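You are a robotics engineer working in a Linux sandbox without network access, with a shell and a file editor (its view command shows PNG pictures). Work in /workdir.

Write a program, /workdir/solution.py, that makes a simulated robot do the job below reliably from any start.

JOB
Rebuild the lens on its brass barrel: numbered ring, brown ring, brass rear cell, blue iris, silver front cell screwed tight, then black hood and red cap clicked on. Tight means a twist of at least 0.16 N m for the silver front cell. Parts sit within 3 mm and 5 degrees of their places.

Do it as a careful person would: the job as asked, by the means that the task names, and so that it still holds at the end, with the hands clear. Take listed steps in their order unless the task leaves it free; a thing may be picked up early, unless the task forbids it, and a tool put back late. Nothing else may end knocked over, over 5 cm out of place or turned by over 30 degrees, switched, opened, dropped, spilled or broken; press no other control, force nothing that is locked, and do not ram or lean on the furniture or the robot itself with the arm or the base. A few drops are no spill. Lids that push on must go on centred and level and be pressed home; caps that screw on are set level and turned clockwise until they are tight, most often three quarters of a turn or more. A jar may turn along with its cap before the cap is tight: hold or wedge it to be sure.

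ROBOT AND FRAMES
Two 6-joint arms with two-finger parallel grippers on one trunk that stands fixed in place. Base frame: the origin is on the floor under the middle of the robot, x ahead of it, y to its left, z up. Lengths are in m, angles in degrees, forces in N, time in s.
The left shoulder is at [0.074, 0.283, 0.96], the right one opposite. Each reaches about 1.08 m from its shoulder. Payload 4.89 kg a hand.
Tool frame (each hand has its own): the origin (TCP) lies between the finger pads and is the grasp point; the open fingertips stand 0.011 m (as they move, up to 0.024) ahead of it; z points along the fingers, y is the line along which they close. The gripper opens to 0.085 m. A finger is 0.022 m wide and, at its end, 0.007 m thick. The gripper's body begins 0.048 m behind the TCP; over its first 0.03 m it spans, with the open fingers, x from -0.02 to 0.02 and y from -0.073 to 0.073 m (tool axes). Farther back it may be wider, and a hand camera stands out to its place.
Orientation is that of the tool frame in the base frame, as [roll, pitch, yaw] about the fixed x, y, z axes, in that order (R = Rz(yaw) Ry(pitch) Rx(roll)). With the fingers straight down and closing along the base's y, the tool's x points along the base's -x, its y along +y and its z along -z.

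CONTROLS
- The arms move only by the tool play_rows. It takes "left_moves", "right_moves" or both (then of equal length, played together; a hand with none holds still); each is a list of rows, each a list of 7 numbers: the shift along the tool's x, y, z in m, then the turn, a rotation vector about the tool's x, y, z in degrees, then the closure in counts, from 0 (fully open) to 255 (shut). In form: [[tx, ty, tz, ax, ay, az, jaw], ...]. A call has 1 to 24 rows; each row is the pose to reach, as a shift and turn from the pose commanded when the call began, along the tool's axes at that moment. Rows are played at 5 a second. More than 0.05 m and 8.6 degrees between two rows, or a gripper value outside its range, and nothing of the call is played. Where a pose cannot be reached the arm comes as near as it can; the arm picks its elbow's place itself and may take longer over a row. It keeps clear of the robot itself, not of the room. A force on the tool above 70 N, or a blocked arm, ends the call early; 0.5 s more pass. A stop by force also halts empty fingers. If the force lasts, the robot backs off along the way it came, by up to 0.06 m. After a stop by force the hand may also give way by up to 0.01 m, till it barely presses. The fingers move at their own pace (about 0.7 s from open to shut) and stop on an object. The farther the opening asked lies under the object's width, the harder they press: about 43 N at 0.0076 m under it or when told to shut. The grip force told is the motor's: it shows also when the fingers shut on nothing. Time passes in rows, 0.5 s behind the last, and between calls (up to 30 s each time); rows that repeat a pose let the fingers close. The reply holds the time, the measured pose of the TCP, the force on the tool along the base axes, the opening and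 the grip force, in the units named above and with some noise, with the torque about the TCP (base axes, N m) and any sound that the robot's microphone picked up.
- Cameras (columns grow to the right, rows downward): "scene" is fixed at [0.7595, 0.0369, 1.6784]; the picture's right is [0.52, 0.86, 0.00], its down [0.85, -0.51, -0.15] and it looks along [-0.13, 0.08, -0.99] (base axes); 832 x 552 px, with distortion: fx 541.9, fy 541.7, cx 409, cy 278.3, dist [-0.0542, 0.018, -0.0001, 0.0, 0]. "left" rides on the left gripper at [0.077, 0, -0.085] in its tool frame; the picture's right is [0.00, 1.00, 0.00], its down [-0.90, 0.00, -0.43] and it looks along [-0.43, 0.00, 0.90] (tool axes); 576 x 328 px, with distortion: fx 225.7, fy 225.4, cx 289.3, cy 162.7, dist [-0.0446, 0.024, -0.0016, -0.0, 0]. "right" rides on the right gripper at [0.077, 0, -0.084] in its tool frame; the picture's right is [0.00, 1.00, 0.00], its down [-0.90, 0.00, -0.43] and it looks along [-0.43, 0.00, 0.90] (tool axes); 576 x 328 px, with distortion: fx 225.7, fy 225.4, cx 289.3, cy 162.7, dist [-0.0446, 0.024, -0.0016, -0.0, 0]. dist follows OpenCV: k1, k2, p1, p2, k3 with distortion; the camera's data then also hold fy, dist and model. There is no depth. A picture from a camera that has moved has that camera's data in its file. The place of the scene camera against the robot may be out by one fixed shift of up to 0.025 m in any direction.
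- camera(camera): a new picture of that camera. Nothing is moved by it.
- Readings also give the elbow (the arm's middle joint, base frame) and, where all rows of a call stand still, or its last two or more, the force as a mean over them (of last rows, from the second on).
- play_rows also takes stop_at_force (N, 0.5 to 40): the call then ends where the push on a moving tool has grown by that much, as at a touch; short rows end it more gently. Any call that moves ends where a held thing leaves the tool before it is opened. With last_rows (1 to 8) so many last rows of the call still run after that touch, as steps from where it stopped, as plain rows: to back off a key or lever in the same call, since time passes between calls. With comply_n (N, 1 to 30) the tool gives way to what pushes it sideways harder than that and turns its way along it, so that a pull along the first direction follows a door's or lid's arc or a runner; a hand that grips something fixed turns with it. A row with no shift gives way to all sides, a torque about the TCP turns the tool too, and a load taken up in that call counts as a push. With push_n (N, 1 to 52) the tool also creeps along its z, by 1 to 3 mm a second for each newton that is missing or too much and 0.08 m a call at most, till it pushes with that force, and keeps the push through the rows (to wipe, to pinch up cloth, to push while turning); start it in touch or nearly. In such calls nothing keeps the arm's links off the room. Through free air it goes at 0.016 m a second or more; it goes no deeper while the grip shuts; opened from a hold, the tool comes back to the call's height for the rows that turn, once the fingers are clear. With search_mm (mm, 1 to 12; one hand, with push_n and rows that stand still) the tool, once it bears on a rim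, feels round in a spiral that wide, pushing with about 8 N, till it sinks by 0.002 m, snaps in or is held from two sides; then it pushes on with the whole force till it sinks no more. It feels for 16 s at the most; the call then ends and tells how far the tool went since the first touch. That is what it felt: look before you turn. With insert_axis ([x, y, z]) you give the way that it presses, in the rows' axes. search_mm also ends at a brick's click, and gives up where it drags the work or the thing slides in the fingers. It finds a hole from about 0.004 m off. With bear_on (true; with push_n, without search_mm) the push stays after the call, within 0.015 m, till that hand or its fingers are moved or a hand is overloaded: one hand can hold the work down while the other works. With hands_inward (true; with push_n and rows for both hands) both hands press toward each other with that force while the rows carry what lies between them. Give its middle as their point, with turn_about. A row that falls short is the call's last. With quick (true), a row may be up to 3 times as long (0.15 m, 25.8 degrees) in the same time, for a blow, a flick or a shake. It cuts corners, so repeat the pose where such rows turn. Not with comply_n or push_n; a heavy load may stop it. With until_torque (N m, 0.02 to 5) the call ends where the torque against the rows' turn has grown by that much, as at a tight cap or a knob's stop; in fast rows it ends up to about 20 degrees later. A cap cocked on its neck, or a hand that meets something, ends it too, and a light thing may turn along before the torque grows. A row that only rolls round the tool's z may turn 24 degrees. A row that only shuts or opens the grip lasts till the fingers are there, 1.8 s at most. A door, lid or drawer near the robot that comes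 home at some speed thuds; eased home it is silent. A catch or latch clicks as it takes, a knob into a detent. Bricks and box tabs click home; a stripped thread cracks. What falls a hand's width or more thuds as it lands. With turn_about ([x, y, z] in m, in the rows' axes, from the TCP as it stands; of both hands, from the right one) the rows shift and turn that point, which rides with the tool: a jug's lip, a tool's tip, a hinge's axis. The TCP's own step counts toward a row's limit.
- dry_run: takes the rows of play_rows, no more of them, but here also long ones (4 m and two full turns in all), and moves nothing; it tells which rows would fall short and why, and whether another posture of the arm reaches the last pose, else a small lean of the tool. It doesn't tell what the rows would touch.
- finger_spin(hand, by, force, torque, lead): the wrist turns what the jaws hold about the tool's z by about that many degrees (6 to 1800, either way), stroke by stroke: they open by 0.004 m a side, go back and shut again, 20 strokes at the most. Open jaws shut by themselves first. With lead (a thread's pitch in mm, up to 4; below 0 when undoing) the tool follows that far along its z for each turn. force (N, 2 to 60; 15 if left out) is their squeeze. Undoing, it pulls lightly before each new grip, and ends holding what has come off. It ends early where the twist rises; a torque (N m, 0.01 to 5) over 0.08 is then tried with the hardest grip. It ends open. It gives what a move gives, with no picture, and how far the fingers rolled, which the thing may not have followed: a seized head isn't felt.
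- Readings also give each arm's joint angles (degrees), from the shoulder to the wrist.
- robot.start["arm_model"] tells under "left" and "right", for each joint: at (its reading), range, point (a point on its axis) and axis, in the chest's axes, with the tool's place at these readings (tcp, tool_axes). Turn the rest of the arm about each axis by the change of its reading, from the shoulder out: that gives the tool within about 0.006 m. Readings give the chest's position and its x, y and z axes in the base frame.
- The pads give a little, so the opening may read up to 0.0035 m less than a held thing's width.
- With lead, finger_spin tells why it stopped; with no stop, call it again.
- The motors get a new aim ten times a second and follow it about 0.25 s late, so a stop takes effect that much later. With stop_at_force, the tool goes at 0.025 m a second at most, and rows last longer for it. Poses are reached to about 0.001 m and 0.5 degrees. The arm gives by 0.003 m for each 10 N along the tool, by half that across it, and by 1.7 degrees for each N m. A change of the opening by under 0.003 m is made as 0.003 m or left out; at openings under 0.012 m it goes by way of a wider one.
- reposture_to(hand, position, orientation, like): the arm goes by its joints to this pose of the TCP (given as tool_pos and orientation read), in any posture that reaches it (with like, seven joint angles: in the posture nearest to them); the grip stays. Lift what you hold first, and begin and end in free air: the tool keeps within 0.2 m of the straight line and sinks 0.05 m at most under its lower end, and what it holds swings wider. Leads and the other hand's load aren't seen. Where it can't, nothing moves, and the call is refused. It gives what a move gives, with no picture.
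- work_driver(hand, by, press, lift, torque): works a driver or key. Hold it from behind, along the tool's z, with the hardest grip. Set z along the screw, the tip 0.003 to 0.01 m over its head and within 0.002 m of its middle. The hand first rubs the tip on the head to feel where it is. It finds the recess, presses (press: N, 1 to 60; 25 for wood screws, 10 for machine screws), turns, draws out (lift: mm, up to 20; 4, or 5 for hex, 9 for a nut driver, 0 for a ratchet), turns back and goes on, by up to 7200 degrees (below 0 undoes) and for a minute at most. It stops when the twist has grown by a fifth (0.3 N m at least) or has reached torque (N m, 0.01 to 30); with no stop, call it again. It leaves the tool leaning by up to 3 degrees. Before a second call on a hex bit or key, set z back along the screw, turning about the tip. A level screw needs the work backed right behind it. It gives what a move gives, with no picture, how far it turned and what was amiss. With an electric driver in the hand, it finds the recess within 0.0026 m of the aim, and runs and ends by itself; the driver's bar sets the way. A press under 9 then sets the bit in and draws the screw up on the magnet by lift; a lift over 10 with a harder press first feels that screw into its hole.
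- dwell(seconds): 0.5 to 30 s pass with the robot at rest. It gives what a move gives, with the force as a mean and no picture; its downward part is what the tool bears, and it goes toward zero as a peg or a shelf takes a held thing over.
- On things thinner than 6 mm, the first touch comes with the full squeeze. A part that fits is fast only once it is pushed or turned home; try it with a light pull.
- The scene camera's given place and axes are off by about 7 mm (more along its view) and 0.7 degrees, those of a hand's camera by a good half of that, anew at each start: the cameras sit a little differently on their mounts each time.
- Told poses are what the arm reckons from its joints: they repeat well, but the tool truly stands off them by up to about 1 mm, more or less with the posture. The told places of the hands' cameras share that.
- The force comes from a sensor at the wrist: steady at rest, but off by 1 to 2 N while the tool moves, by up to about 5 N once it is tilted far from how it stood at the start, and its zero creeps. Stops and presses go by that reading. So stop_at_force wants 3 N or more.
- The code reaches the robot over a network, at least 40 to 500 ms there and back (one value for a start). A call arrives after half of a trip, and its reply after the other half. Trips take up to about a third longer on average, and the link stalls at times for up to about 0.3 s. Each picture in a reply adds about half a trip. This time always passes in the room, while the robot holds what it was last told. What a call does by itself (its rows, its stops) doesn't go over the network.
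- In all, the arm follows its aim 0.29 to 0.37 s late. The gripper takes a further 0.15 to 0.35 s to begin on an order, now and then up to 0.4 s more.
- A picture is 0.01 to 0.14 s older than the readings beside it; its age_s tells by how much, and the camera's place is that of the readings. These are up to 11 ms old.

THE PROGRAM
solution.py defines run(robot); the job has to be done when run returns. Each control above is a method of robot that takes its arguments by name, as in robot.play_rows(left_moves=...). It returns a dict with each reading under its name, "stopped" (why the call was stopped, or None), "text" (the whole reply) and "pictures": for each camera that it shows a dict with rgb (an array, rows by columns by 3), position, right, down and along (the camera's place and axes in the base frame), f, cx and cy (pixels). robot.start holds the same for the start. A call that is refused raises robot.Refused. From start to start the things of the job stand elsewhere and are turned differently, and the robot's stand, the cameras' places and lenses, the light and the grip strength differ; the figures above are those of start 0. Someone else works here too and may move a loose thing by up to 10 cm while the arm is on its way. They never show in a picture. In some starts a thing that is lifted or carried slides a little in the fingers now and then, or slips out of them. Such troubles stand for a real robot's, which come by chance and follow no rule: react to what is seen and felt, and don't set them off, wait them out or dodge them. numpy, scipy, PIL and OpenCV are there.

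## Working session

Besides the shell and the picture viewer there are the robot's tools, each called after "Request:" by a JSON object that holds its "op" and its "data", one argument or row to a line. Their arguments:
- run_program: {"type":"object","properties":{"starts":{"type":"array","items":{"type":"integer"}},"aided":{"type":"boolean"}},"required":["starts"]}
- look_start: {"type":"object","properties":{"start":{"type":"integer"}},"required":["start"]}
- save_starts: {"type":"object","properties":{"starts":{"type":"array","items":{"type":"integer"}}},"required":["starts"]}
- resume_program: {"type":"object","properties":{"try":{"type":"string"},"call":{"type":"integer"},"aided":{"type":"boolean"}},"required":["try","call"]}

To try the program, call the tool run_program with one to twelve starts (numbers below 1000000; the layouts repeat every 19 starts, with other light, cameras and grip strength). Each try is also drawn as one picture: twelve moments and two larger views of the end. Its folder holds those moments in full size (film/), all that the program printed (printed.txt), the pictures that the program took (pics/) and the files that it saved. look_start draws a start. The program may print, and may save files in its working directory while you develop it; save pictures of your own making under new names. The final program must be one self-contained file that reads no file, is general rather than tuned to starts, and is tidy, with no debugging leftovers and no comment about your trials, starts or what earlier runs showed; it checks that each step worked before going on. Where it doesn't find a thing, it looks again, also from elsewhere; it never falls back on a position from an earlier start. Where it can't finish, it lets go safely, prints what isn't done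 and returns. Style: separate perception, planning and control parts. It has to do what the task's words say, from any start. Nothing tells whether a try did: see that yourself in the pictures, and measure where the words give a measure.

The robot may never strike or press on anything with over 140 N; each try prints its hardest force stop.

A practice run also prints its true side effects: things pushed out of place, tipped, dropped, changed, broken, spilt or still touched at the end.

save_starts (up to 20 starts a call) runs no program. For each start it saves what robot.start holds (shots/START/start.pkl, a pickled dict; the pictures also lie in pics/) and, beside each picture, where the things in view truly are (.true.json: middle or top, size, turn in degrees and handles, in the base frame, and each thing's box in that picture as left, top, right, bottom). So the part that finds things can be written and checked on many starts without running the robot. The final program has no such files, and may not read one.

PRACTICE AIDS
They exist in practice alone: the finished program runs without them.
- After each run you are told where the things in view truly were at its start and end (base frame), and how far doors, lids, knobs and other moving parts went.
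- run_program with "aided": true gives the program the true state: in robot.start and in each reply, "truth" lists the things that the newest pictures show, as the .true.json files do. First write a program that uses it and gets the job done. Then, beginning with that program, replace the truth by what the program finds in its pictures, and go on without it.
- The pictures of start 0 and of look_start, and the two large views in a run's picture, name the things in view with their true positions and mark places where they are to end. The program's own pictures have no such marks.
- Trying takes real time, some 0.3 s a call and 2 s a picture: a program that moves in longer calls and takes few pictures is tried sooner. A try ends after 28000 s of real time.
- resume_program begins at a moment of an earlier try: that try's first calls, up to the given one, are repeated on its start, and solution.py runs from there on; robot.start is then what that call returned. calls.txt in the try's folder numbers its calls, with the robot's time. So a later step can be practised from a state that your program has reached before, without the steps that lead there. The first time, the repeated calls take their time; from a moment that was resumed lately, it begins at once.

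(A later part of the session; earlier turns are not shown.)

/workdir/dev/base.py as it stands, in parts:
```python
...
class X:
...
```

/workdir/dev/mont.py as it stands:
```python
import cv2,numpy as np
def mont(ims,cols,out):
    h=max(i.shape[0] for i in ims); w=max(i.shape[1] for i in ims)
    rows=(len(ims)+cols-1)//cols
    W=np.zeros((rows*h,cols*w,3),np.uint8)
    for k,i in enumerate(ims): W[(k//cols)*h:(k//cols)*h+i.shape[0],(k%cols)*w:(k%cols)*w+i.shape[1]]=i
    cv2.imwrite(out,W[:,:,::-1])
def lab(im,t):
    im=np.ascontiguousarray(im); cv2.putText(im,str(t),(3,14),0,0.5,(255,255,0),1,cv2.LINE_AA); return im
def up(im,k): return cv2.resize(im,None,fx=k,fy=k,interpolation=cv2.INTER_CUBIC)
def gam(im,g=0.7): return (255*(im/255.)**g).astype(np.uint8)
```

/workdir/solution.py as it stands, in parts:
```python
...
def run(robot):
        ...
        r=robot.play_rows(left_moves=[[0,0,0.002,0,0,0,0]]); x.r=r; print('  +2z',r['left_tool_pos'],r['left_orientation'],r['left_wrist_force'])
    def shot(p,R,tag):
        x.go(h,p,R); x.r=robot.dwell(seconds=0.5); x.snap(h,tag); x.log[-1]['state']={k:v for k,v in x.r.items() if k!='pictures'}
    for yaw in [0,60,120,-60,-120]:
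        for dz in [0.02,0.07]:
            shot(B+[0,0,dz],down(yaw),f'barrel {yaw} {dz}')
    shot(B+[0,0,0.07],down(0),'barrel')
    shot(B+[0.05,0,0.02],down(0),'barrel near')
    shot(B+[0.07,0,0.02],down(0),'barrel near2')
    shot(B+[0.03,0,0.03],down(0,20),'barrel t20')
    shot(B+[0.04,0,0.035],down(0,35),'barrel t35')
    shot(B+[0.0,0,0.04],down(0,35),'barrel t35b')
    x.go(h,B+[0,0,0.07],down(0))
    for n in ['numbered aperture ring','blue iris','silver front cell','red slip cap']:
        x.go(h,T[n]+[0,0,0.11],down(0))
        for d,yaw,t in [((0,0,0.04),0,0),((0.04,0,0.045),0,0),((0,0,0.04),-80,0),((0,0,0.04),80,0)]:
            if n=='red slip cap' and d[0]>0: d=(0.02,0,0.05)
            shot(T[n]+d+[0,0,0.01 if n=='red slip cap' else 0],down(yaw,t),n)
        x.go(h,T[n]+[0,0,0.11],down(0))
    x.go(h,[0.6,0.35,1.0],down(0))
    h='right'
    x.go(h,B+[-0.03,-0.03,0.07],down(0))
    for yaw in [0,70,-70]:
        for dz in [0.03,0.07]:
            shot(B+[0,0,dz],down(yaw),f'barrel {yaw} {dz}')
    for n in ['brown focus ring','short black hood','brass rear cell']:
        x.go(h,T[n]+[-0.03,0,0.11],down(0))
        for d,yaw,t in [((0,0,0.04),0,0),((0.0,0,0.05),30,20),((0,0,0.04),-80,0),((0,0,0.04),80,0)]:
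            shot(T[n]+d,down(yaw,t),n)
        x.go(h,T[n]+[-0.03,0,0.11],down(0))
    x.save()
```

```bash
cd /workdir/runs/003_start0; sed -n 1,32p printed.txt | cut -c1-150
```

```text
go left [0.785 0.117 0.92 ] err [ 0.  -0.9  0.3] [-0.1  0.1 -0.1] None [0.5, -0.3, -0.4] 2.4
go left [0.785 0.117 0.83 ] err [-0.1  0.8 -0. ] [ 0.  -0.  -0.1] None [0.5, -0.5, 0.2] 3.8
  dwell [0.785, 0.1177, 0.8301] [-180.0, 0.0, -179.9] [0.5, -0.3, 0.5]
  dwell [0.785, 0.1177, 0.8301] [-180.0, 0.0, -179.9] [0.6, -0.3, 0.4]
  dwell [0.785, 0.1177, 0.8301] [-180.0, 0.0, -179.9] [0.6, -0.6, 0.3]
go left [0.785 0.117 0.83 ] err [ 0.8  0.  -0. ] [0.  0.  0.4] None [0.4, 0.2, 0.0] 8.0
  dwell [0.7858, 0.1171, 0.83] [-180.0, 0.0, 179.6] [0.3, 0.3, 0.1]
  dwell [0.7858, 0.1171, 0.83] [-180.0, 0.0, 179.6] [0.4, 0.4, 0.0]
  dwell [0.7858, 0.1171, 0.83] [-180.0, 0.0, 179.6] [0.4, 0.3, 0.2]
go left [0.785 0.117 0.83 ] err [-0.8 -0.5 -0. ] [-0.   0.  -0.1] None [0.6, -0.1, 0.0] 12.3
  dwell [0.7842, 0.1166, 0.83] [180.0, 0.0, -179.9] [0.4, 0.0, 0.1]
  dwell [0.7842, 0.1166, 0.83] [180.0, 0.0, -179.9] [0.6, 0.0, 0.1]
  dwell [0.7842, 0.1166, 0.83] [180.0, 0.0, -179.9] [0.3, 0.1, 0.1]
  zero [0.7842, 0.1166, 0.83] [180.0, 0.0, -179.9] [0.3, 0.1, 0.2] 16.5
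  zero [0.7842, 0.1166, 0.83] [180.0, 0.0, -179.9] [0.6, 0.1, 0.1] 17.5
  zero [0.7842, 0.1166, 0.83] [180.0, 0.0, -179.9] [0.3, -0.3, 0.1] 18.5
  zero [0.7842, 0.1166, 0.83] [180.0, 0.0, -179.9] [0.3, -0.4, 0.1] 19.5
  +0.2 [0.7842, 0.1166, 0.83] [180.0, 0.0, -179.9] [0.2, 0.0, 0.1]
  +0.2 [0.7842, 0.1166, 0.83] [180.0, 0.0, -179.9] [0.3, 0.1, 0.1]
  +0.2 [0.7842, 0.1166, 0.83] [180.0, 0.0, -179.9] [0.5, 0.0, 0.2]
  +0.2 [0.7837, 0.1171, 0.8302] [180.0, 0.0, -179.9] [0.3, -0.1, 0.1]
  +0.2 [0.7837, 0.1169, 0.83] [180.0, 0.0, -179.9] [0.4, -0.4, 0.1]
  +0.2 [0.7837, 0.1169, 0.83] [180.0, 0.0, -179.9] [0.3, -0.5, 0.2]
  +2z [0.7839, 0.1167, 0.8281] [180.0, 0.0, -179.9] [0.5, 0.0, 0.1]
  +2z [0.7838, 0.1169, 0.8258] [180.0, 0.0, -179.9] [0.6, -0.3, 1.0]
  +2z [0.7837, 0.1168, 0.8241] [180.0, 0.0, -179.9] [0.8, -0.9, 1.0]
  +2z [0.7838, 0.1167, 0.8219] [180.0, 0.0, -179.9] [0.6, -0.4, 1.0]
go left [0.785 0.117 0.82 ] err [-0.6  0.6 -0.1] [-0.   0.  -0.1] None [1.0, -0.9, 0.0] 30.4
go left [0.785 0.117 0.87 ] err [ 0.   0.1 -0.3] [-0.   0.  -0.1] None [0.4, -0.5, -0.3] 32.8
go left [0.785 0.117 0.82 ] err [ 0.1 -0.6  0.4] [0.2 0.  0.2] None [0.4, -0.6, 0.4] 36.5
go left [0.785 0.117 0.87 ] err [ 0.   0.3 -0.9] [-0.3  0.  -0.2] None [1.0, -0.5, -0.9] 38.9
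go left [0.785 0.117 0.82 ] err [ 0.3 -0.1  0.2] [-0.1  0.1  0.2] None [0.5, -0.5, 0.4] 42.5
```

```bash
cd /workdir; cat > dev/geo.py <<'EOF'
import numpy as np, cv2, pickle
from scipy.spatial.transform import Rotation as Rot
from scipy.optimize import least_squares
class View:
    def __init__(s,pic):
        s.rgb=pic['rgb']; s.img=s.rgb.astype(np.float32)
        M=np.column_stack([pic['right'],pic['down'],pic['along']]); u,_,vt=np.linalg.svd(M); s.R0=u@vt
        s.p0=np.array(pic['position'],float)
        s.K=np.array([[pic['f'],0,pic['cx']],[0,pic['fy'],pic['cy']],[0,0,1.]]); s.dist=np.array(pic['dist'],float)
        s.set(np.zeros(6))
    def set(s,d):
        s.p=s.p0+s.R0@d[:3]; s.R=s.R0@Rot.from_rotvec(d[3:]).as_matrix()
    def project(s,P):
        c=(np.asarray(P)-s.p)@s.R; z=np.maximum(c[...,2],1e-3); x=c[...,0]/z; y=c[...,1]/z
        k1,k2,p1,p2,k3=s.dist; r2=np.minimum(x*x+y*y,4.); g=1+r2*(k1+r2*(k2+r2*k3))
        return np.stack([s.K[0,0]*(x*g+2*p1*x*y+p2*(r2+2*x*x))+s.K[0,2], s.K[1,1]*(y*g+p1*(r2+2*y*y)+2*p2*x*y)+s.K[1,2]],-1)
    def ray(s,uv):
        q=cv2.undistortPoints(np.asarray(uv,float).reshape(-1,1,2),s.K,s.dist)[:,0]
        return np.column_stack([q,np.ones(len(q))])@s.R.T
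    def sample(s,uv,img=None):
        img=s.img if img is None else img
        sh=uv.shape[:-1]; q=uv.reshape(-1,uv.shape[-2],2).astype(np.float32)
        return cv2.remap(img,q[...,0],q[...,1],cv2.INTER_LINEAR,borderMode=cv2.BORDER_REPLICATE).reshape(sh+(-1,))
def load(path):
    L=pickle.load(open(path,'rb')); out=[]
    for e in L:
        v=View(e['r']['pictures'][e['h']]); v.tag=e['tag']; v.h=e['h']; v.e=e; out.append(v)
    return out
def circ(c,r,z,a): return np.stack([c[0]+r*np.cos(a),c[1]+r*np.sin(a),np.full_like(a,z)],-1)
def edges(v,c,r,z,a,w=3.):
    P=circ(c,r,z,a); uv=v.project(P); t=v.project(circ(c,r,z,a+1e-3))-uv; t/=np.linalg.norm(t,axis=1)[:,None]; n=np.stack([-t[:,1],t[:,0]],1)
    s=np.arange(-w-1,w+1.01,.25)
    prof=sum(v.sample(uv[:,None]+s[None,:,None]*n[:,None]+k*t[:,None]) for k in (-1,0,1))/3
    g=np.linalg.norm(prof[:,4:]-prof[:,:-4],axis=2); ss=s[2:-2]
    g=cv2.GaussianBlur(g,(5,1),1.)
    i=np.clip(np.argmax(g*np.exp(-.5*(ss/w)**2),1),1,len(ss)-2); k=np.arange(len(a))
    den=g[k,i-1]-2*g[k,i]+g[k,i+1]; off=np.clip(np.where(den<-1e-6,.5*(g[k,i-1]-g[k,i+1])/np.minimum(den,-1e-6),0),-1,1)
    return uv+(ss[i]+.25*off)[:,None]*n,n,g[k,i]
EOF
python3 - <<'EOF'
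import sys; sys.path.insert(0,'dev')
from mont import *; from geo import *
V=load('runs/003_start0/log.pkl')
B=[v for v in V if v.tag.startswith('barrel') and v.h=='left']
ims=[]
for v in B:
    c=v.project(np.array([0.785,0.117,0.785])); u,w=int(c[0]),int(c[1])
    im=cv2.copyMakeBorder(v.rgb,100,100,100,100,0)[w+100-75:w+100+75,u+100-75:u+100+75]
    ims.append(lab(gam(up(im,2)),v.tag))
mont(ims,6,'/tmp/a.png')
EOF
```

```text
(no output)
```

View /tmp/a.png

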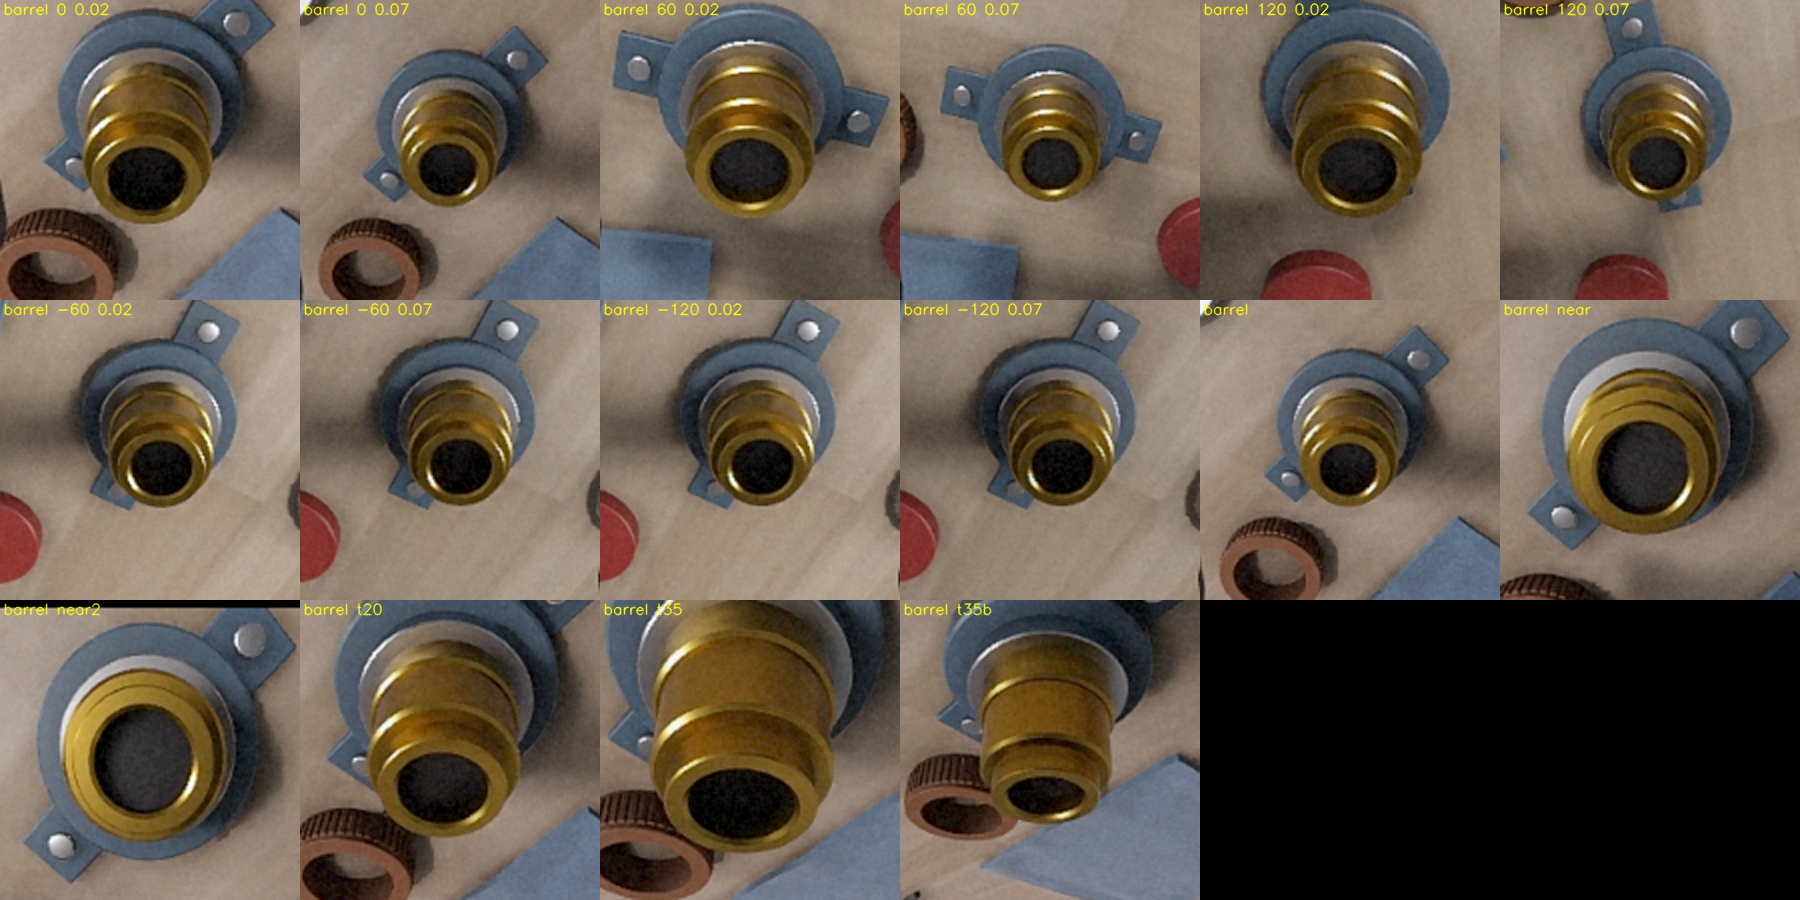

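```bash
cd /workdir; cat > dev/fit1.py <<'EOF'
import sys; sys.path.insert(0,'dev')
from mont import *; from geo import *
V=load('runs/003_start0/log.pkl')
def bore_pts(v):
    c=v.project(np.array([0.785,0.117,0.797]))
    g=cv2.GaussianBlur(v.img,(0,0),1); m=((g[...,0]-g[...,2])<10)&(g.sum(2)<200)
    m=cv2.morphologyEx(m.astype(np.uint8),cv2.MORPH_OPEN,np.ones((5,5)))
    n,l=cv2.connectedComponents(m); k=l[int(c[1]),int(c[0])]
    cs,_=cv2.findContours((l==k).astype(np.uint8),0,1); return max(cs,key=len)[:,0].astype(float)
res={}
for h in ['left','right']:
    B=[v for v in V if v.tag.startswith('barrel') and v.h==h and not (h=='left' and ('-120' in v.tag))]
    pts=[bore_pts(v) for v in B]
    def f(x):
        out=[]
        for v,p in zip(B,pts):
            v.set(x[4:]); r=v.ray(p); P=v.p+r*((x[3]-v.p[2])/r[:,2])[:,None]
            out.append((np.hypot(P[:,0]-x[0],P[:,1]-x[1])-x[2])*1000)
        return np.concatenate(out+[x[4:7]/.004,x[7:]/.007])
    x=least_squares(f,[.785,.117,.011,.797]+[0]*6,loss='soft_l1',f_scale=.3,x_scale=.001).x
    print(h,np.round(x[:4],4),np.round(x[4:7]*1000,2),np.round(np.degrees(x[7:]),2),np.std(f(x)))
    res[h]=x
    if h=='left':
        rs=np.arange(0.005,0.042,.0002); zs=np.arange(.735,.805,.0002)
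        E=np.zeros((len(zs),len(rs))); 
        for v in B:
            v.set(x[4:]); a0=np.arctan2(*(v.p-x[:3])[1::-1]); a=a0+np.radians(np.linspace(-85,85,35))
            g=cv2.GaussianBlur(v.img,(0,0),.6); G=np.sqrt((cv2.Sobel(g,5,1,0)**2+cv2.Sobel(g,5,0,1)**2).sum(2)); G=np.minimum(G,150)
            for i,z in enumerate(zs):
                P=np.stack([x[0]+rs[:,None]*np.cos(a),x[1]+rs[:,None]*np.sin(a),np.full((len(rs),len(a)),z)],-1)
                E[i]+=v.sample(v.project(P),G)[...,0].mean(1)
        E=(E-E.min())/(E.max()-E.min()); im=cv2.applyColorMap((E[::-1]*255).astype(np.uint8),cv2.COLORMAP_INFERNO); im=up(im,3)
        for z in np.arange(.74,.805,.005): y=int((zs[-1]-z)/.0002*3); cv2.line(im,(0,y),(8,y),(255,255,255)); cv2.putText(im,'%.0f'%((z-.74)*1000),(10,y+4),0,.4,(255,255,255))
        for r in np.arange(.01,.042,.005): u=int((r-rs[0])/.0002*3); cv2.line(im,(u,0),(u,8),(255,255,255)); cv2.putText(im,'%.0f'%(r*1000),(u-8,22),0,.4,(255,255,255))
        cv2.imwrite('/tmp/a.png',im)
pickle.dump(res,open('/tmp/cal.pkl','wb'))
EOF
python3 dev/fit1.py
```

```text
left [0.7853 0.1141 0.01   0.8   ] [ 0.06  0.92 -2.7 ] [ 0.4  -0.33  0.11] 0.681564890347799
right [0.7857 0.1139 0.0095 0.7987] [-0.19  2.75  0.49] [ 1.31 -0.25 -0.06] 0.4709609777474569
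```

View /tmp/a.png

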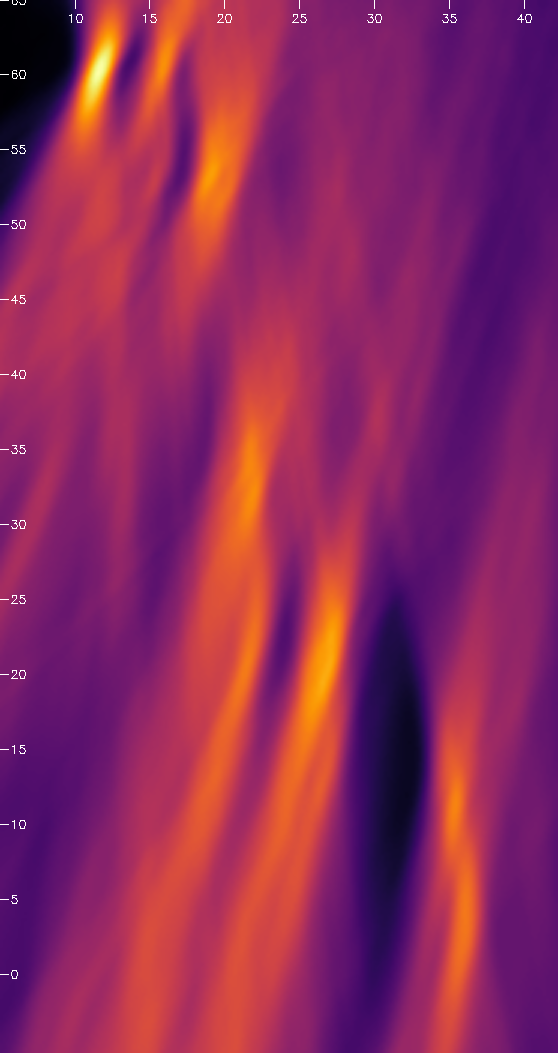

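```bash
cd /workdir; cat > dev/fit2.py <<'EOF'
import sys; sys.path.insert(0,'dev')
from mont import *; from geo import *
V=load('runs/003_start0/log.pkl'); res=pickle.load(open('/tmp/cal.pkl','rb'))
B=[v for v in V if v.tag.startswith('barrel') and not (v.h=='left' and ('-120' in v.tag))]
# r,z,arc from the camera side
C=[['bore',11.5,60,-180,180],['neck',16.3,59.5,120,240],['flange',27,20,-70,70],['base',35.5,12,-75,75],['step1',21.7,33,-60,60],['step2',19.7,53,-60,60],['flange_in',21.7,20,-50,50]]
x=np.r_[res['left'][:2],0,0,res['left'][4:],res['right'][4:],np.array([c[1:3] for c in C]).ravel()/1000]
def un(x,v):
    v.set(x[4:10] if v.h=='left' else x[10:16]); return x[:2]+(x[2:4] if v.h=='right' else 0),x[16:].reshape(-1,2)
for w in [4,3,2,2,1.5]:
    obs=[]
    for v in B:
        c,rz=un(x,v); a0=np.arctan2(*(v.p[:2]-c)[::-1])
        for k,cc in enumerate(C):
            a=a0+np.radians(np.arange(cc[3],cc[4],5.)); uv,n,g=edges(v,c,rz[k,0],.74+rz[k,1],a,w); obs.append((v,k,a,uv,n,g))
    def f(x,split=False):
        out=[]
        for v,k,a,uv,n,g in obs:
            c,rz=un(x,v); out.append(((v.project(circ(c,rz[k,0],.74+rz[k,1],a))-uv)*n).sum(1)*np.minimum(g/10,1))
        if split: return out
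        return np.concatenate(out+[x[4:7]/.004,x[7:10]/.007,x[10:13]/.004,x[13:16]/.007,x[2:4]/.002])
    x=least_squares(f,x,loss='cauchy',f_scale=.3,x_scale=.001,max_nfev=15).x
print(np.round(x[:4]*1000,2),np.round(x[4:7]*1000,2),np.round(np.degrees(x[7:10]),2),np.round(x[10:13]*1000,2),np.round(np.degrees(x[13:16]),2))
o=f(x,True)
for k,c in enumerate(C): print(c[0],np.round(x[16+2*k:18+2*k]*1000,2),np.round(np.median(np.abs(np.concatenate(o[k::len(C)]))),3))
pickle.dump(x,open('/tmp/cal2.pkl','wb'))
ims=[]
for v in [b for b in B if b.tag in('barrel near2','barrel t35','barrel 60 0.02')]:
    c,rz=un(x,v); q=v.project(np.r_[c,0.782]); u,w=int(q[0])-65,int(q[1])-70
    im=gam(up(cv2.copyMakeBorder(v.rgb,100,100,100,100,0)[w+100:w+240,u+100:u+230],4))
    for vv,k,a,uv,n,g in obs:
        if vv is v:
            for p in (v.project(circ(c,rz[k,0],.74+rz[k,1],a))-[u,w]+.5)*4-.5: cv2.circle(im,tuple(np.round(p).astype(int)),1,(0,255,0),-1)
    ims.append(im)
mont(ims,3,'/tmp/a.png')
EOF
python3 dev/fit2.py
```

```text
[ 7.8535e+02  1.1439e+02  6.1000e-01 -4.3000e-01] [ 0.06  1.19 -3.16] [ 0.59 -0.34 -0.18] [ 0.36 -0.9  -7.28] [ 0.06 -0.47 -0.04]
bore [11.48 59.69] 0.228
neck [15.83 60.81] 0.175
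flange [27.04 20.31] 0.162
base [35.81 11.48] 0.269
step1 [21.88 31.75] 0.168
step2 [18.75 52.78] 0.158
flange_in [26.95 20.11] 0.179
```

View /tmp/a.png

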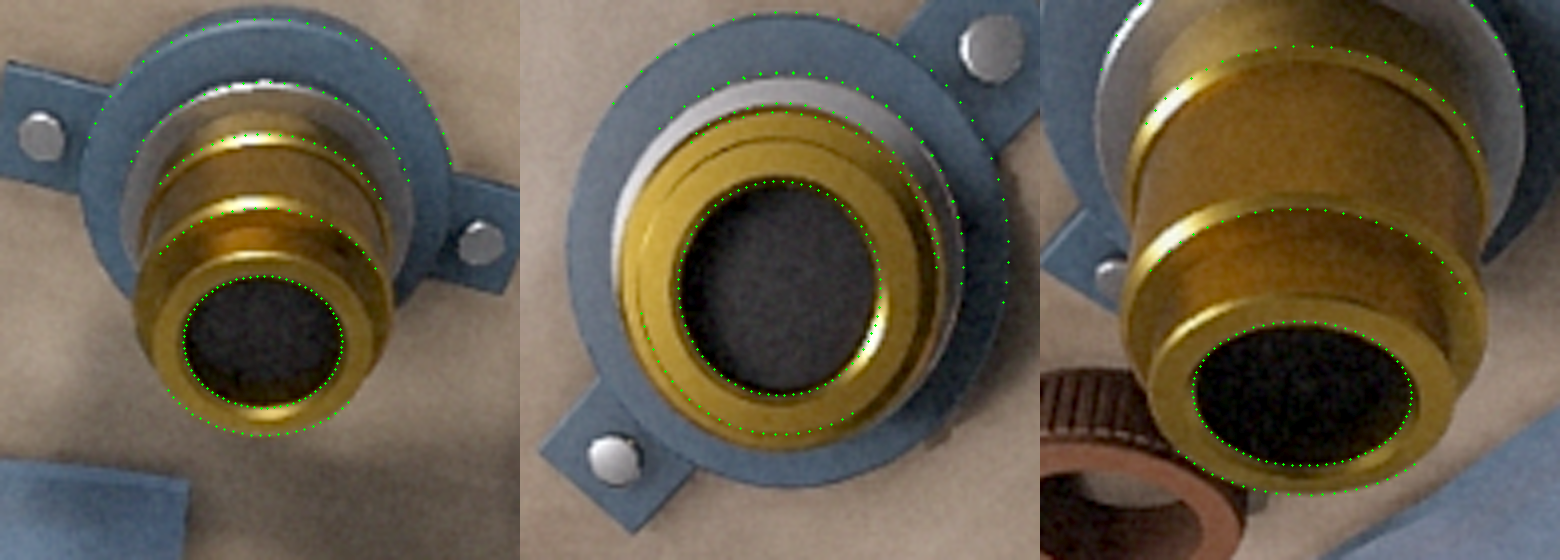

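```bash
cd /workdir; cat > dev/fit3.py <<'EOF'
import sys; sys.path.insert(0,'dev')
from mont import *; from geo import *
V=load('runs/003_start0/log.pkl'); X=pickle.load(open('/tmp/cal2.pkl','rb'))
M={'numbered aperture ring':[['out',27.3,12,100,260],['in',22.2,12,-180,180],['topnear',27,12,-60,60],['foot',28,0,-50,50]],
'brown focus ring':[['out',27.5,20,100,260],['in',20,20,-180,180],['topnear',27,20,-60,60],['foot',28,0,-50,50]],
'brass rear cell':[['out',11,18.5,100,260],['in',9,19,-180,180],['foot',11,0,-50,50]],
'blue iris':[['out',15.5,13.5,100,260],['in',11.5,14,-180,180],['hole',4.5,14,-180,180],['foot',15.5,0,-50,50]],
'silver front cell':[['out',22,29.5,130,230],['in',19.5,30,-180,180],['foot',26,0,-50,50],['sh',26,19,-90,90]],
'short black hood':[['out',25.5,24,120,240],['in',23.5,24,-70,70],['foot',27.5,0,-50,50],['sh',27.5,15,-90,90]],
'red slip cap':[['out',28,11.3,100,260],['topnear',27.5,11.5,-60,60],['foot',28,0,-50,50]]}
ims=[]
for name,C in M.items():
    B=[v for v in V if v.tag==name]
    for v in B: v.set(X[4:10] if v.h=='left' else X[10:16])
    T=[[t for t in v.e['r']['truth'] if t['name']==name] for v in B]
    B=[v for v,t in zip(B,T) if t]; T=[t[0]['centre'] for t in T if t]
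    B=[v for v,t in zip(B,T) if t==T[-1]]; c0=np.array(T[-1][:2])
    B=[v for v in B if 60<v.project(np.r_[c0,.75])[1]<230 and 100<v.project(np.r_[c0,.75])[0]<470]
    x=np.r_[c0,np.array([c[1:3] for c in C]).ravel()/1000]; x0=x.copy()
    for w in [3,2,2,1.5]:
        obs=[]
        for v in B:
            c,rz=x[:2],x[2:].reshape(-1,2); a0=np.arctan2(*(v.p[:2]-c)[::-1])
            for k,cc in enumerate(C):
                a=a0+np.radians(np.arange(cc[3],cc[4],5.)); uv,n,g=edges(v,c,rz[k,0],.74+rz[k,1],a,w); obs.append((v,k,a,uv,n,g))
        def f(x,split=False):
            out=[]; c,rz=x[:2],x[2:].reshape(-1,2)
            for v,k,a,uv,n,g in obs: out.append(((v.project(circ(c,rz[k,0],.74+rz[k,1],a))-uv)*n).sum(1)*np.minimum(g/10,1))
            return out if split else np.concatenate(out+[(x-x0)/.003])
        x=least_squares(f,x,loss='cauchy',f_scale=.3,x_scale=.001,max_nfev=15).x
    o=f(x,True); print(name,len(B),np.round((x[:2]-c0)*1000,2),[(c[0],*np.round(x[2+2*k:4+2*k]*1000,1).tolist(),round(float(np.median(np.abs(np.concatenate(o[k::len(C)])))),2)) for k,c in enumerate(C)])
    for v in B[:2]:
        c,rz=x[:2],x[2:].reshape(-1,2); q=v.project(np.r_[c,0.75]); u,w=int(q[0])-55,int(q[1])-55
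        im=gam(up(cv2.copyMakeBorder(v.rgb,100,100,100,100,0)[w+100:w+210,u+100:u+210],3),.6)
        for vv,k,a,uv,n,g in obs:
            if vv is v:
                for p in (v.project(circ(c,rz[k,0],.74+rz[k,1],a[::2]))-[u,w]+.5)*3-.5: cv2.circle(im,tuple(np.round(p).astype(int)),1,(0,255,0),-1)
        ims.append(im)
mont(ims,5,'/tmp/a.png')
EOF
python3 dev/fit3.py
```

```text
numbered aperture ring 2 [0.75 0.76] [('out', 27.3, 13.2, 0.16), ('in', 22.2, 12.8, 0.19), ('topnear', 28.2, 14.2, 0.31), ('foot', 29.0, 6.1, 0.24)]
brown focus ring 4 [ 0.68 -0.06] [('out', 27.9, 20.5, 0.1), ('in', 20.3, 20.5, 0.11), ('topnear', 27.5, 19.3, 0.23), ('foot', 28.1, 1.4, 0.11)]
brass rear cell 4 [0.95 0.4 ] [('out', 9.2, 20.1, 0.15), ('in', 9.4, 19.7, 0.18), ('foot', 11.3, 1.9, 0.1)]
blue iris 4 [0.34 0.68] [('out', 15.5, 14.3, 0.14), ('in', 11.3, 15.6, 0.2), ('hole', 4.7, 15.6, 0.14), ('foot', 15.3, 1.3, 0.11)]
silver front cell 4 [0.84 0.53] [('out', 19.8, 31.0, 0.11), ('in', 19.3, 31.7, 0.14), ('foot', 25.5, 0.4, 0.25), ('sh', 26.4, 17.5, 0.3)]
short black hood 4 [1.21 0.77] [('out', 25.0, 24.5, 0.08), ('in', 23.7, 23.0, 0.31), ('foot', 27.1, 1.0, 0.1), ('sh', 27.2, 17.6, 0.23)]
red slip cap 4 [0.46 0.92] [('out', 27.7, 12.0, 0.17), ('topnear', 27.2, 10.3, 0.45), ('foot', 27.7, 1.0, 0.19)]
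```

View /tmp/a.png

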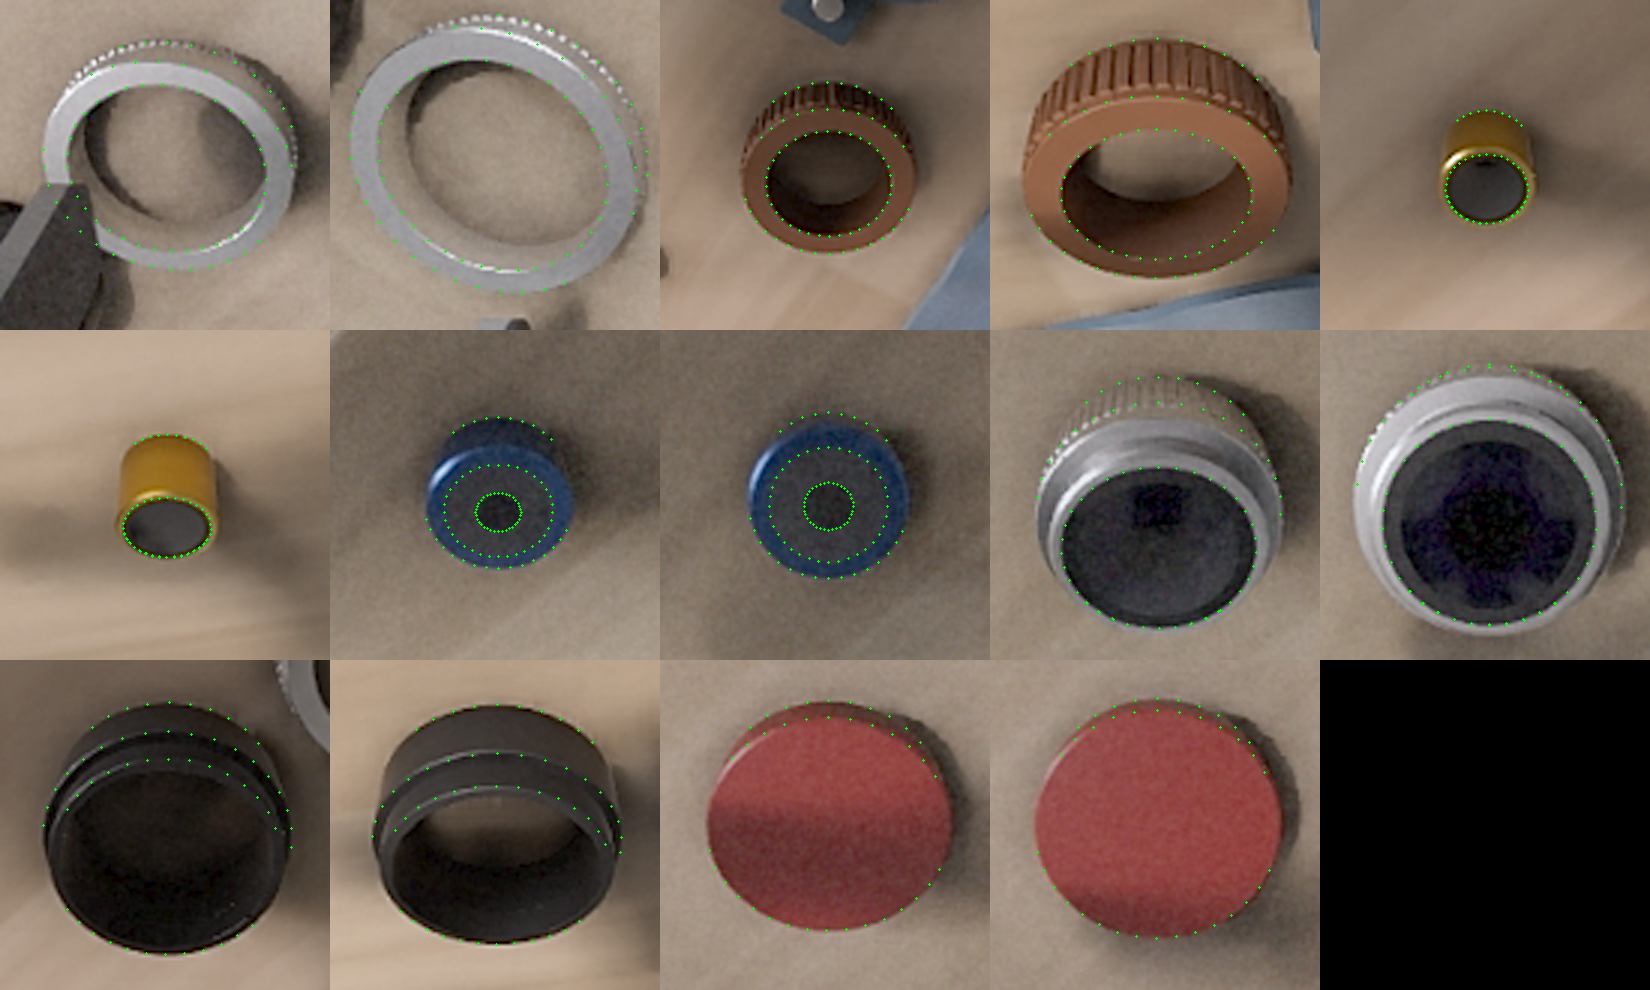

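```bash
cd /workdir; cat > dev/base.py <<'EOF'
import numpy as np, pickle, cv2
from scipy.spatial.transform import Rotation as Rot
def pose(r,h):
    return np.array(r[h+'_tool_pos'],float), Rot.from_euler('xyz',r[h+'_orientation'],degrees=True).as_matrix()
def down(yaw=0.,tilt=0.):
    R=Rot.from_euler('z',yaw,degrees=True).as_matrix()@np.diag([-1.,1,-1])
    return R@Rot.from_euler('y',-tilt,degrees=True).as_matrix()
def ahead(w): return 0.011+np.sqrt(.05715**2-(w/2-.005)**2)-.0431
def extra(r):
    return [l for l in r['text'].split('\n') if not any(k in l for k in ('tool_pos','orientation:','wrist_force','moment:','grip_width','grasp_force','joint angles','elbow:','chest','time_s','joints allow'))]
class X:
    def __init__(s,robot):
        s.robot=robot; s.r=robot.start; s.jaw={'left':0,'right':0}; s.log=[]
    def say(s,h,t):
        r=s.r; print(t,h[0],r[h+'_tool_pos'],r[h+'_orientation'],'F',r[h+'_wrist_force'],'M',r[h+'_moment'],'w',r[h+'_grip_width'],r[h+'_grasp_force'],r['stopped'],extra(r))
    def rows(s,h,rows,**kw):
        s.r=s.robot.play_rows(**{h+'_moves':[[float(v) for v in r] for r in rows]},**kw); return s.r
    def go(s,h,p,R,step=0.03,astep=8,**kw):
        p=np.array(p,float)
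        for it in range(10):
            p0,R0=pose(s.r,h)
            d=R0.T@(p-p0); rv=Rot.from_matrix(R0.T@R).as_rotvec(degrees=True)
            n=int(max(1,np.ceil(np.linalg.norm(d)/step),np.ceil(np.linalg.norm(rv)/astep)))
            s.rows(h,[list(d*k/n)+list(rv*k/n)+[s.jaw[h]] for k in range(1,min(n,24)+1)],**kw)
            if n<=24 or s.r['stopped']: break
        return s.r
    def dz(s,h,dz,step=0.001,**kw):
        p0,R0=pose(s.r,h); d=R0.T@[0,0,dz]; n=int(min(24,max(1,np.ceil(abs(dz)/step))))
        return s.rows(h,[list(d*k/n)+[0,0,0,s.jaw[h]] for k in range(1,n+1)],**kw)
    def fine(s,h,p,R):
        for k in (3,2,1,0): s.go(h,np.array(p)+[0,0,.0015*k],R)
    def grip(s,h,j):
        s.jaw[h]=j; return s.rows(h,[[0,0,0,0,0,0,j]]*2)
    def wait(s): s.r=s.robot.dwell(seconds=.5); return s.r
    def snap(s,h,tag=''):
        r=s.robot.camera(camera=h)
        s.log.append(dict(tag=tag,h=h,r=dict(r),state={k:v for k,v in s.r.items() if k!='pictures'})); s.save()
        return r
    def save(s,name='log.pkl'):
        pickle.dump(s.log,open(name,'wb'))
def truth(r,name):
    return [t for t in r['truth'] if t['name']==name][0]
EOF
cat dev/base.py > solution.py; cat >> solution.py <<'EOF'
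def run(robot):
    x=X(robot)
    h='left'
    x.go(h,[.66,.16,.80],down(0))
    for j in (0,40,70,100,140,180,220,255):
        x.grip(h,j); w=x.r['left_grip_width']
        x.go(h,[.66,.16,.74+ahead(w)+.006],down(0)); x.dz(h,-.012,.0005,stop_at_force=3); x.wait(); x.say(h,f'touch {j} {ahead(w):.4f}')
        x.dz(h,.012,.006)
    x.grip(h,0)
    B={'left':np.array([.7853,.1144]),'right':np.array([.7859,.1140])}
    for n,h,w,low,seat,tilt in [('numbered aperture ring','left',.056,.002,.020,0),('brown focus ring','left',.056,.004,.032,0),('brass rear cell','right',.022,.010,.04,12),('blue iris','left',.031,.004,.06,0)]:
        if h=='right': x.go('left',[.6,.35,1.0],down(0))
        elif n=='blue iris': x.go('right',[.6,-.2,1.0],down(0))
        yaw={'numbered aperture ring':-45,'brown focus ring':-60,'brass rear cell':25,'blue iris':0}[n]; R=down(yaw,tilt)
        c=np.array(truth(robot.start,n)['centre'])
        x.go(h,[c[0],c[1],.87],R)
        for k in range(2):
            c=np.array(truth(x.snap(h,n+' above'),n)['centre'])+[.0005,.0005,0]
            x.go(h,[c[0],c[1],.84-.02*k],R)
        z=.74+low+ahead(w)*np.cos(np.radians(tilt))+.011*np.sin(np.radians(tilt))
        x.fine(h,[c[0],c[1],z],R); x.snap(h,n+' around')
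        x.grip(h,255); x.wait(); x.say(h,n+' gripped'); x.snap(h,n+' gripped')
        lift=x.r[h+'_tool_pos'][2]-.74
        x.dz(h,.08,.02); x.wait(); x.say(h,'lifted'); x.snap(h,n+' lifted')
        x.go(h,[*B[h],.74+.08+lift],R); x.fine(h,[*B[h],.74+.066+lift],R); x.snap(h,n+' over')
        for k in range(5):
            x.dz(h,-.02,.001,stop_at_force=4); x.say(h,f"  down {x.r[h+'_tool_pos'][2]-lift-.74:.4f}")
            if x.r['stopped']: break
        x.wait(); x.say(h,f"  rest {x.r[h+'_tool_pos'][2]-lift-.74:.4f}"); x.snap(h,n+' down')
        x.grip(h,int(255*(1-(w+.012)/.085))); x.dz(h,.07,.01); x.grip(h,0); print(truth(x.snap(h,n+' after'),n))
        x.go(h,[*B[h],.87],R)
EOF
```

```text
(no output)
```

Request:
{"op": "run_program", "data": {
  "starts": [0],
  "aided": true
}}

```text
start 0: the program ran to its end; ended at 229 s after 167 calls; force stops 0; side effects: none; picture: runs/004_start0/film.png
truly, at the start (base frame, m): numbered aperture ring middle [0.711, 0.03, 0.746], turned -18.0 degrees; brown focus ring middle [0.872, 0.069, 0.75], turned -27.0 degrees; brass rear cell middle [0.898, -0.02, 0.749], turned -135.0 degrees; blue iris middle [0.546, 0.147, 0.747], turned -65.0 degrees; silver front cell middle [0.643, 0.249, 0.755], turned -147.0 degrees; short black hood middle [0.802, -0.058, 0.752], turned -38.0 degrees; red slip cap middle [0.745, 0.222, 0.746], turned -57.0 degrees; drying dish middle [0.799, 0.333, 0.761], turned -45.0 degrees; silica gel jar lid middle [0.926, 0.474, 0.84], turned -30.0 degrees; silica gel jar middle [0.926, 0.474, 0.792], turned -30.0 degrees
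truly, at the end (base frame, m): numbered aperture ring middle [0.785, 0.114, 0.766], turned -18.0 degrees; brown focus ring middle [0.785, 0.113, 0.782], turned -27.0 degrees; blue iris middle [0.784, 0.114, 0.807], turned -68.0 degrees; silver front cell middle [0.643, 0.249, 0.755], turned -147.0 degrees; short black hood middle [0.802, -0.058, 0.752], turned -38.0 degrees; red slip cap middle [0.745, 0.222, 0.746], turned -57.0 degrees; lens cloth middle [0.967, 0.186, 0.743], its own corners [[0.841, 0.173, 0.744], [0.979, 0.061, 0.743], [1.092, 0.199, 0.745], [0.953, 0.313, 0.743]], 100% lying open; drying dish middle [0.799, 0.333, 0.761], turned -45.0 degrees; lens cleaner pump head middle [1.117, 0.312, 0.875], slid to -0.0 (shut 0.0, open 0.005); silica gel jar lid middle [0.926, 0.474, 0.84], turned -30.0 degrees; lens cleaner spray middle [1.117, 0.312, 0.801], turned -45.0 degrees; silica gel jar middle [0.926, 0.474, 0.792], turned -30.0 degrees; dust brush middle [1.11, -0.049, 0.756], turned -33.0 degrees
truly, parts that move: lens cleaner pump head slides from 0 (shut) to 5 (open) mm: -0 at the start, -0 to -0 on the way, -0 at the end; grey filter case lid turns from 0 (shut) to 125 (open) degrees: -0 at the start, -0 to -0 on the way, -0 at the end
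.782], 'size': [0.056, 0.056, 0.02], 'yaw': -27.0, 'tilt': 0, 'foot_top_z': [0.772, 0.792]}
brass rear cell gripped r [0.8987, -0.0193, 0.7764] [-179.7, 11.6, -154.7] F [-0.4, 0.0, -0.3] M [0.01, -0.07, 0.0] w 0.022 43.0 None ['left_mean force: [1.15, 0.02, -0.62]', 'right_mean force: [-0.22, -0.09, -0.11]']
lifted r [0.899, -0.0193, 0.8562] [-179.7, 11.6, -154.7] F [-0.1, 0.1, -0.9] M [0.0, -0.03, 0.0] w 0.022 43.0 None ['left_mean force: [1.17, 0.04, -0.67]', 'right_mean force: [-0.17, 0.11, -0.71]']
  down 0.0583 r [0.7862, 0.1138, 0.8347] [179.9, 12.0, -154.8] F [-1.3, 0.0, 0.6] M [0.0, -0.07, 0.0] w 0.022 42.9 stopped in row 12 (right hand): the force on the tool changed by as much as was asked; the commanded pose now lies on the row's line, as far along as the tool got ["stopped in row 12 (right hand): the force on the tool changed by as much as was asked; the commanded pose now lies on the row's line, as far along as the tool got"]
  rest 0.0584 r [0.7864, 0.1138, 0.8348] [179.9, 12.0, -154.8] F [-0.7, 0.3, 0.2] M [-0.05, -0.06, 0.0] w 0.022 42.5 None ['left_mean force: [1.41, -0.13, -0.68]', 'right_mean force: [-0.86, 0.28, 0.14]']
{'name': 'brass rear cell', 'centre': [0.784, 0.113, 0.804], 'size': [0.022, 0.022, 0.019], 'yaw': -131.0, 'tilt': 13, 'foot_top_z': [0.791, 0.817]}
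blue iris gripped l [0.5469, 0.1476, 0.7683] [179.6, 0.2, -179.8] F [0.7, 0.0, 0.4] M [-0.01, 0.11, 0.02] w 0.0308 43.0 None ['left_mean force: [0.75, -0.06, 0.34]', 'right_mean force: [-0.2, 0.14, -0.55]']
lifted l [0.5471, 0.1477, 0.8481] [179.6, 0.2, -179.8] F [0.6, -0.1, -0.7] M [0.01, 0.09, 0.0] w 0.0308 42.2 None ['left_mean force: [0.37, -0.03, -0.9]', 'right_mean force: [-0.17, 0.21, -0.57]']
  down 0.0604 l [0.7855, 0.1142, 0.8287] [179.7, -0.4, -179.8] F [1.4, -0.4, 0.7] M [-0.01, 0.11, 0.02] w 0.0308 42.1 stopped in row 6 (left hand): the force on the tool changed by as much as was asked; the commanded pose now lies on the row's line, as far along as the tool got ["stopped in row 6 (left hand): the force on the tool changed by as much as was asked; the commanded pose now lies on the row's line, as far along as the tool got"]
  rest 0.0604 l [0.7854, 0.1142, 0.8287] [179.8, -0.2, -179.8] F [4.1, -1.7, 0.5] M [-0.06, 0.03, 0.02] w 0.0308 42.1 None ['left_mean force: [3.27, -1.33, 0.31]', 'right_mean force: [-0.24, 0.03, -0.39]']
{'name': 'blue iris', 'centre': [0.784, 0.114, 0.807], 'size': [0.031, 0.031, 0.014], 'yaw': -68.0, 'tilt': 0, 'foot_top_z': [0.8, 0.814]}
```

```bash
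cd /workdir; sed -e 's/\[.left_mean.*//' -e 's/the force on the tool changed.*//' runs/004_start0/printed.txt | cut -c1-170 | head -24; python3 - <<'EOF'
import sys; sys.path.insert(0,'dev')
from mont import *; from geo import *
V=load('runs/004_start0/log.pkl')
ims=[lab(gam(up(v.rgb[120:320,190:390],1.5)),v.tag[-22:]) for v in V if v.tag.split()[-1] in('gripped','lifted','over','down','after')]
mont(ims,5,'/tmp/a.png')
EOF
```

```text
touch 0 0.0109 l [0.6602, 0.1597, 0.751] [-180.0, 0.0, -179.9] F [0.4, -0.7, 0.3] M [0.1, 0.04, 0.02] w 0.0852 0.0 None 
touch 40 0.0158 l [0.6601, 0.1596, 0.7554] [-180.0, 0.0, 179.6] F [0.5, -0.5, 0.4] M [0.09, 0.08, 0.02] w 0.0724 0.0 None 
touch 70 0.0187 l [0.6602, 0.1605, 0.7584] [180.0, 0.0, -179.9] F [0.5, -0.2, 0.4] M [0.04, 0.07, 0.03] w 0.0624 0.1 None 
touch 100 0.0210 l [0.6604, 0.1604, 0.7605] [180.0, 0.0, -179.9] F [0.6, 0.2, 0.3] M [-0.03, 0.08, 0.01] w 0.0524 0.1 None 
touch 140 0.0233 l [0.6601, 0.1602, 0.7628] [180.0, 0.0, -179.9] F [1.0, 0.0, 0.7] M [0.01, 0.15, 0.0] w 0.0384 0.0 None 
touch 180 0.0245 l [0.6598, 0.1601, 0.7639] [180.0, 0.0, -179.9] F [0.4, -0.2, 0.2] M [0.02, 0.05, 0.02] w 0.0252 0.0 None 
touch 220 0.0250 l [0.6605, 0.1598, 0.7642] [180.0, 0.0, 179.6] F [0.3, 0.0, 0.2] M [-0.02, 0.04, 0.0] w 0.0112 0.1 None 
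touch 255 0.0248 l [0.6597, 0.1602, 0.7638] [180.0, 0.0, -179.9] F [0.1, -0.7, 0.0] M [0.09, 0.02, 0.01] w 0.0 30.3 None 
numbered aperture ring gripped l [0.7111, 0.0315, 0.7621] [-179.9, 0.2, 135.0] F [0.2, -0.1, 0.5] M [0.0, 0.03, 0.01] w 0.0556 42.1 None 
lifted l [0.7114, 0.0307, 0.8414] [-179.9, 0.2, 135.0] F [0.6, -0.1, -0.9] M [0.03, 0.08, 0.0] w 0.0556 42.6 None 
  down 0.0463 l [0.7856, 0.1141, 0.8084] [179.7, 0.0, 135.0] F [0.4, -0.3, 0.0] M [0.05, 0.05, 0.02] w 0.0556 42.3 None []
  down 0.0259 l [0.7853, 0.1141, 0.788] [179.7, 0.0, 135.0] F [0.7, 0.5, 0.2] M [-0.07, 0.1, 0.03] w 0.0556 42.4 None []
  down 0.0202 l [0.7849, 0.1143, 0.7823] [179.9, 0.1, 135.0] F [1.0, 0.0, 1.2] M [-0.04, 0.16, -0.01] w 0.0556 42.5 stopped in row 9 (left hand): 
  rest 0.0202 l [0.7849, 0.1143, 0.7823] [179.9, 0.1, 135.0] F [1.0, 0.2, 0.9] M [-0.04, 0.15, 0.0] w 0.0556 42.5 None 
{'name': 'numbered aperture ring', 'centre': [0.785, 0.114, 0.766], 'size': [0.056, 0.056, 0.012], 'yaw': -18.0, 'tilt': 0, 'foot_top_z': [0.76, 0.772]}
brown focus ring gripped l [0.8715, 0.0698, 0.7644] [-179.9, 0.5, 120.0] F [1.7, -0.2, 0.2] M [0.03, 0.2, 0.02] w 0.0553 42.4 None 
lifted l [0.8719, 0.0694, 0.8439] [-179.8, 0.2, 120.0] F [0.8, -0.3, -0.9] M [0.03, 0.12, -0.01] w 0.0553 42.4 None 
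  down 0.0461 l [0.785, 0.1141, 0.8105] [179.8, -0.1, 120.0] F [0.4, -0.3, -0.6] M [0.03, 0.04, 0.01] w 0.0553 42.7 None []
  down 0.0322 l [0.785, 0.114, 0.7966] [179.9, -0.1, 120.0] F [0.6, 0.1, 0.8] M [-0.05, 0.09, 0.02] w 0.0553 42.7 stopped in row 18 (left hand): 
  rest 0.0322 l [0.7849, 0.114, 0.7966] [179.8, -0.1, 120.0] F [0.4, -0.2, 0.2] M [0.02, 0.06, 0.02] w 0.0553 42.1 None 
{'name': 'brown focus ring', 'centre': [0.785, 0.113, 0.782], 'size': [0.056, 0.056, 0.02], 'yaw': -27.0, 'tilt': 0, 'foot_top_z': [0.772, 0.792]}
brass rear cell gripped r [0.8987, -0.0193, 0.7764] [-179.7, 11.6, -154.7] F [-0.4, 0.0, -0.3] M [0.01, -0.07, 0.0] w 0.022 43.0 None 
lifted r [0.899, -0.0193, 0.8562] [-179.7, 11.6, -154.7] F [-0.1, 0.1, -0.9] M [0.0, -0.03, 0.0] w 0.022 43.0 None 
  down 0.0583 r [0.7862, 0.1138, 0.8347] [179.9, 12.0, -154.8] F [-1.3, 0.0, 0.6] M [0.0, -0.07, 0.0] w 0.022 42.9 stopped in row 12 (right hand): 
```

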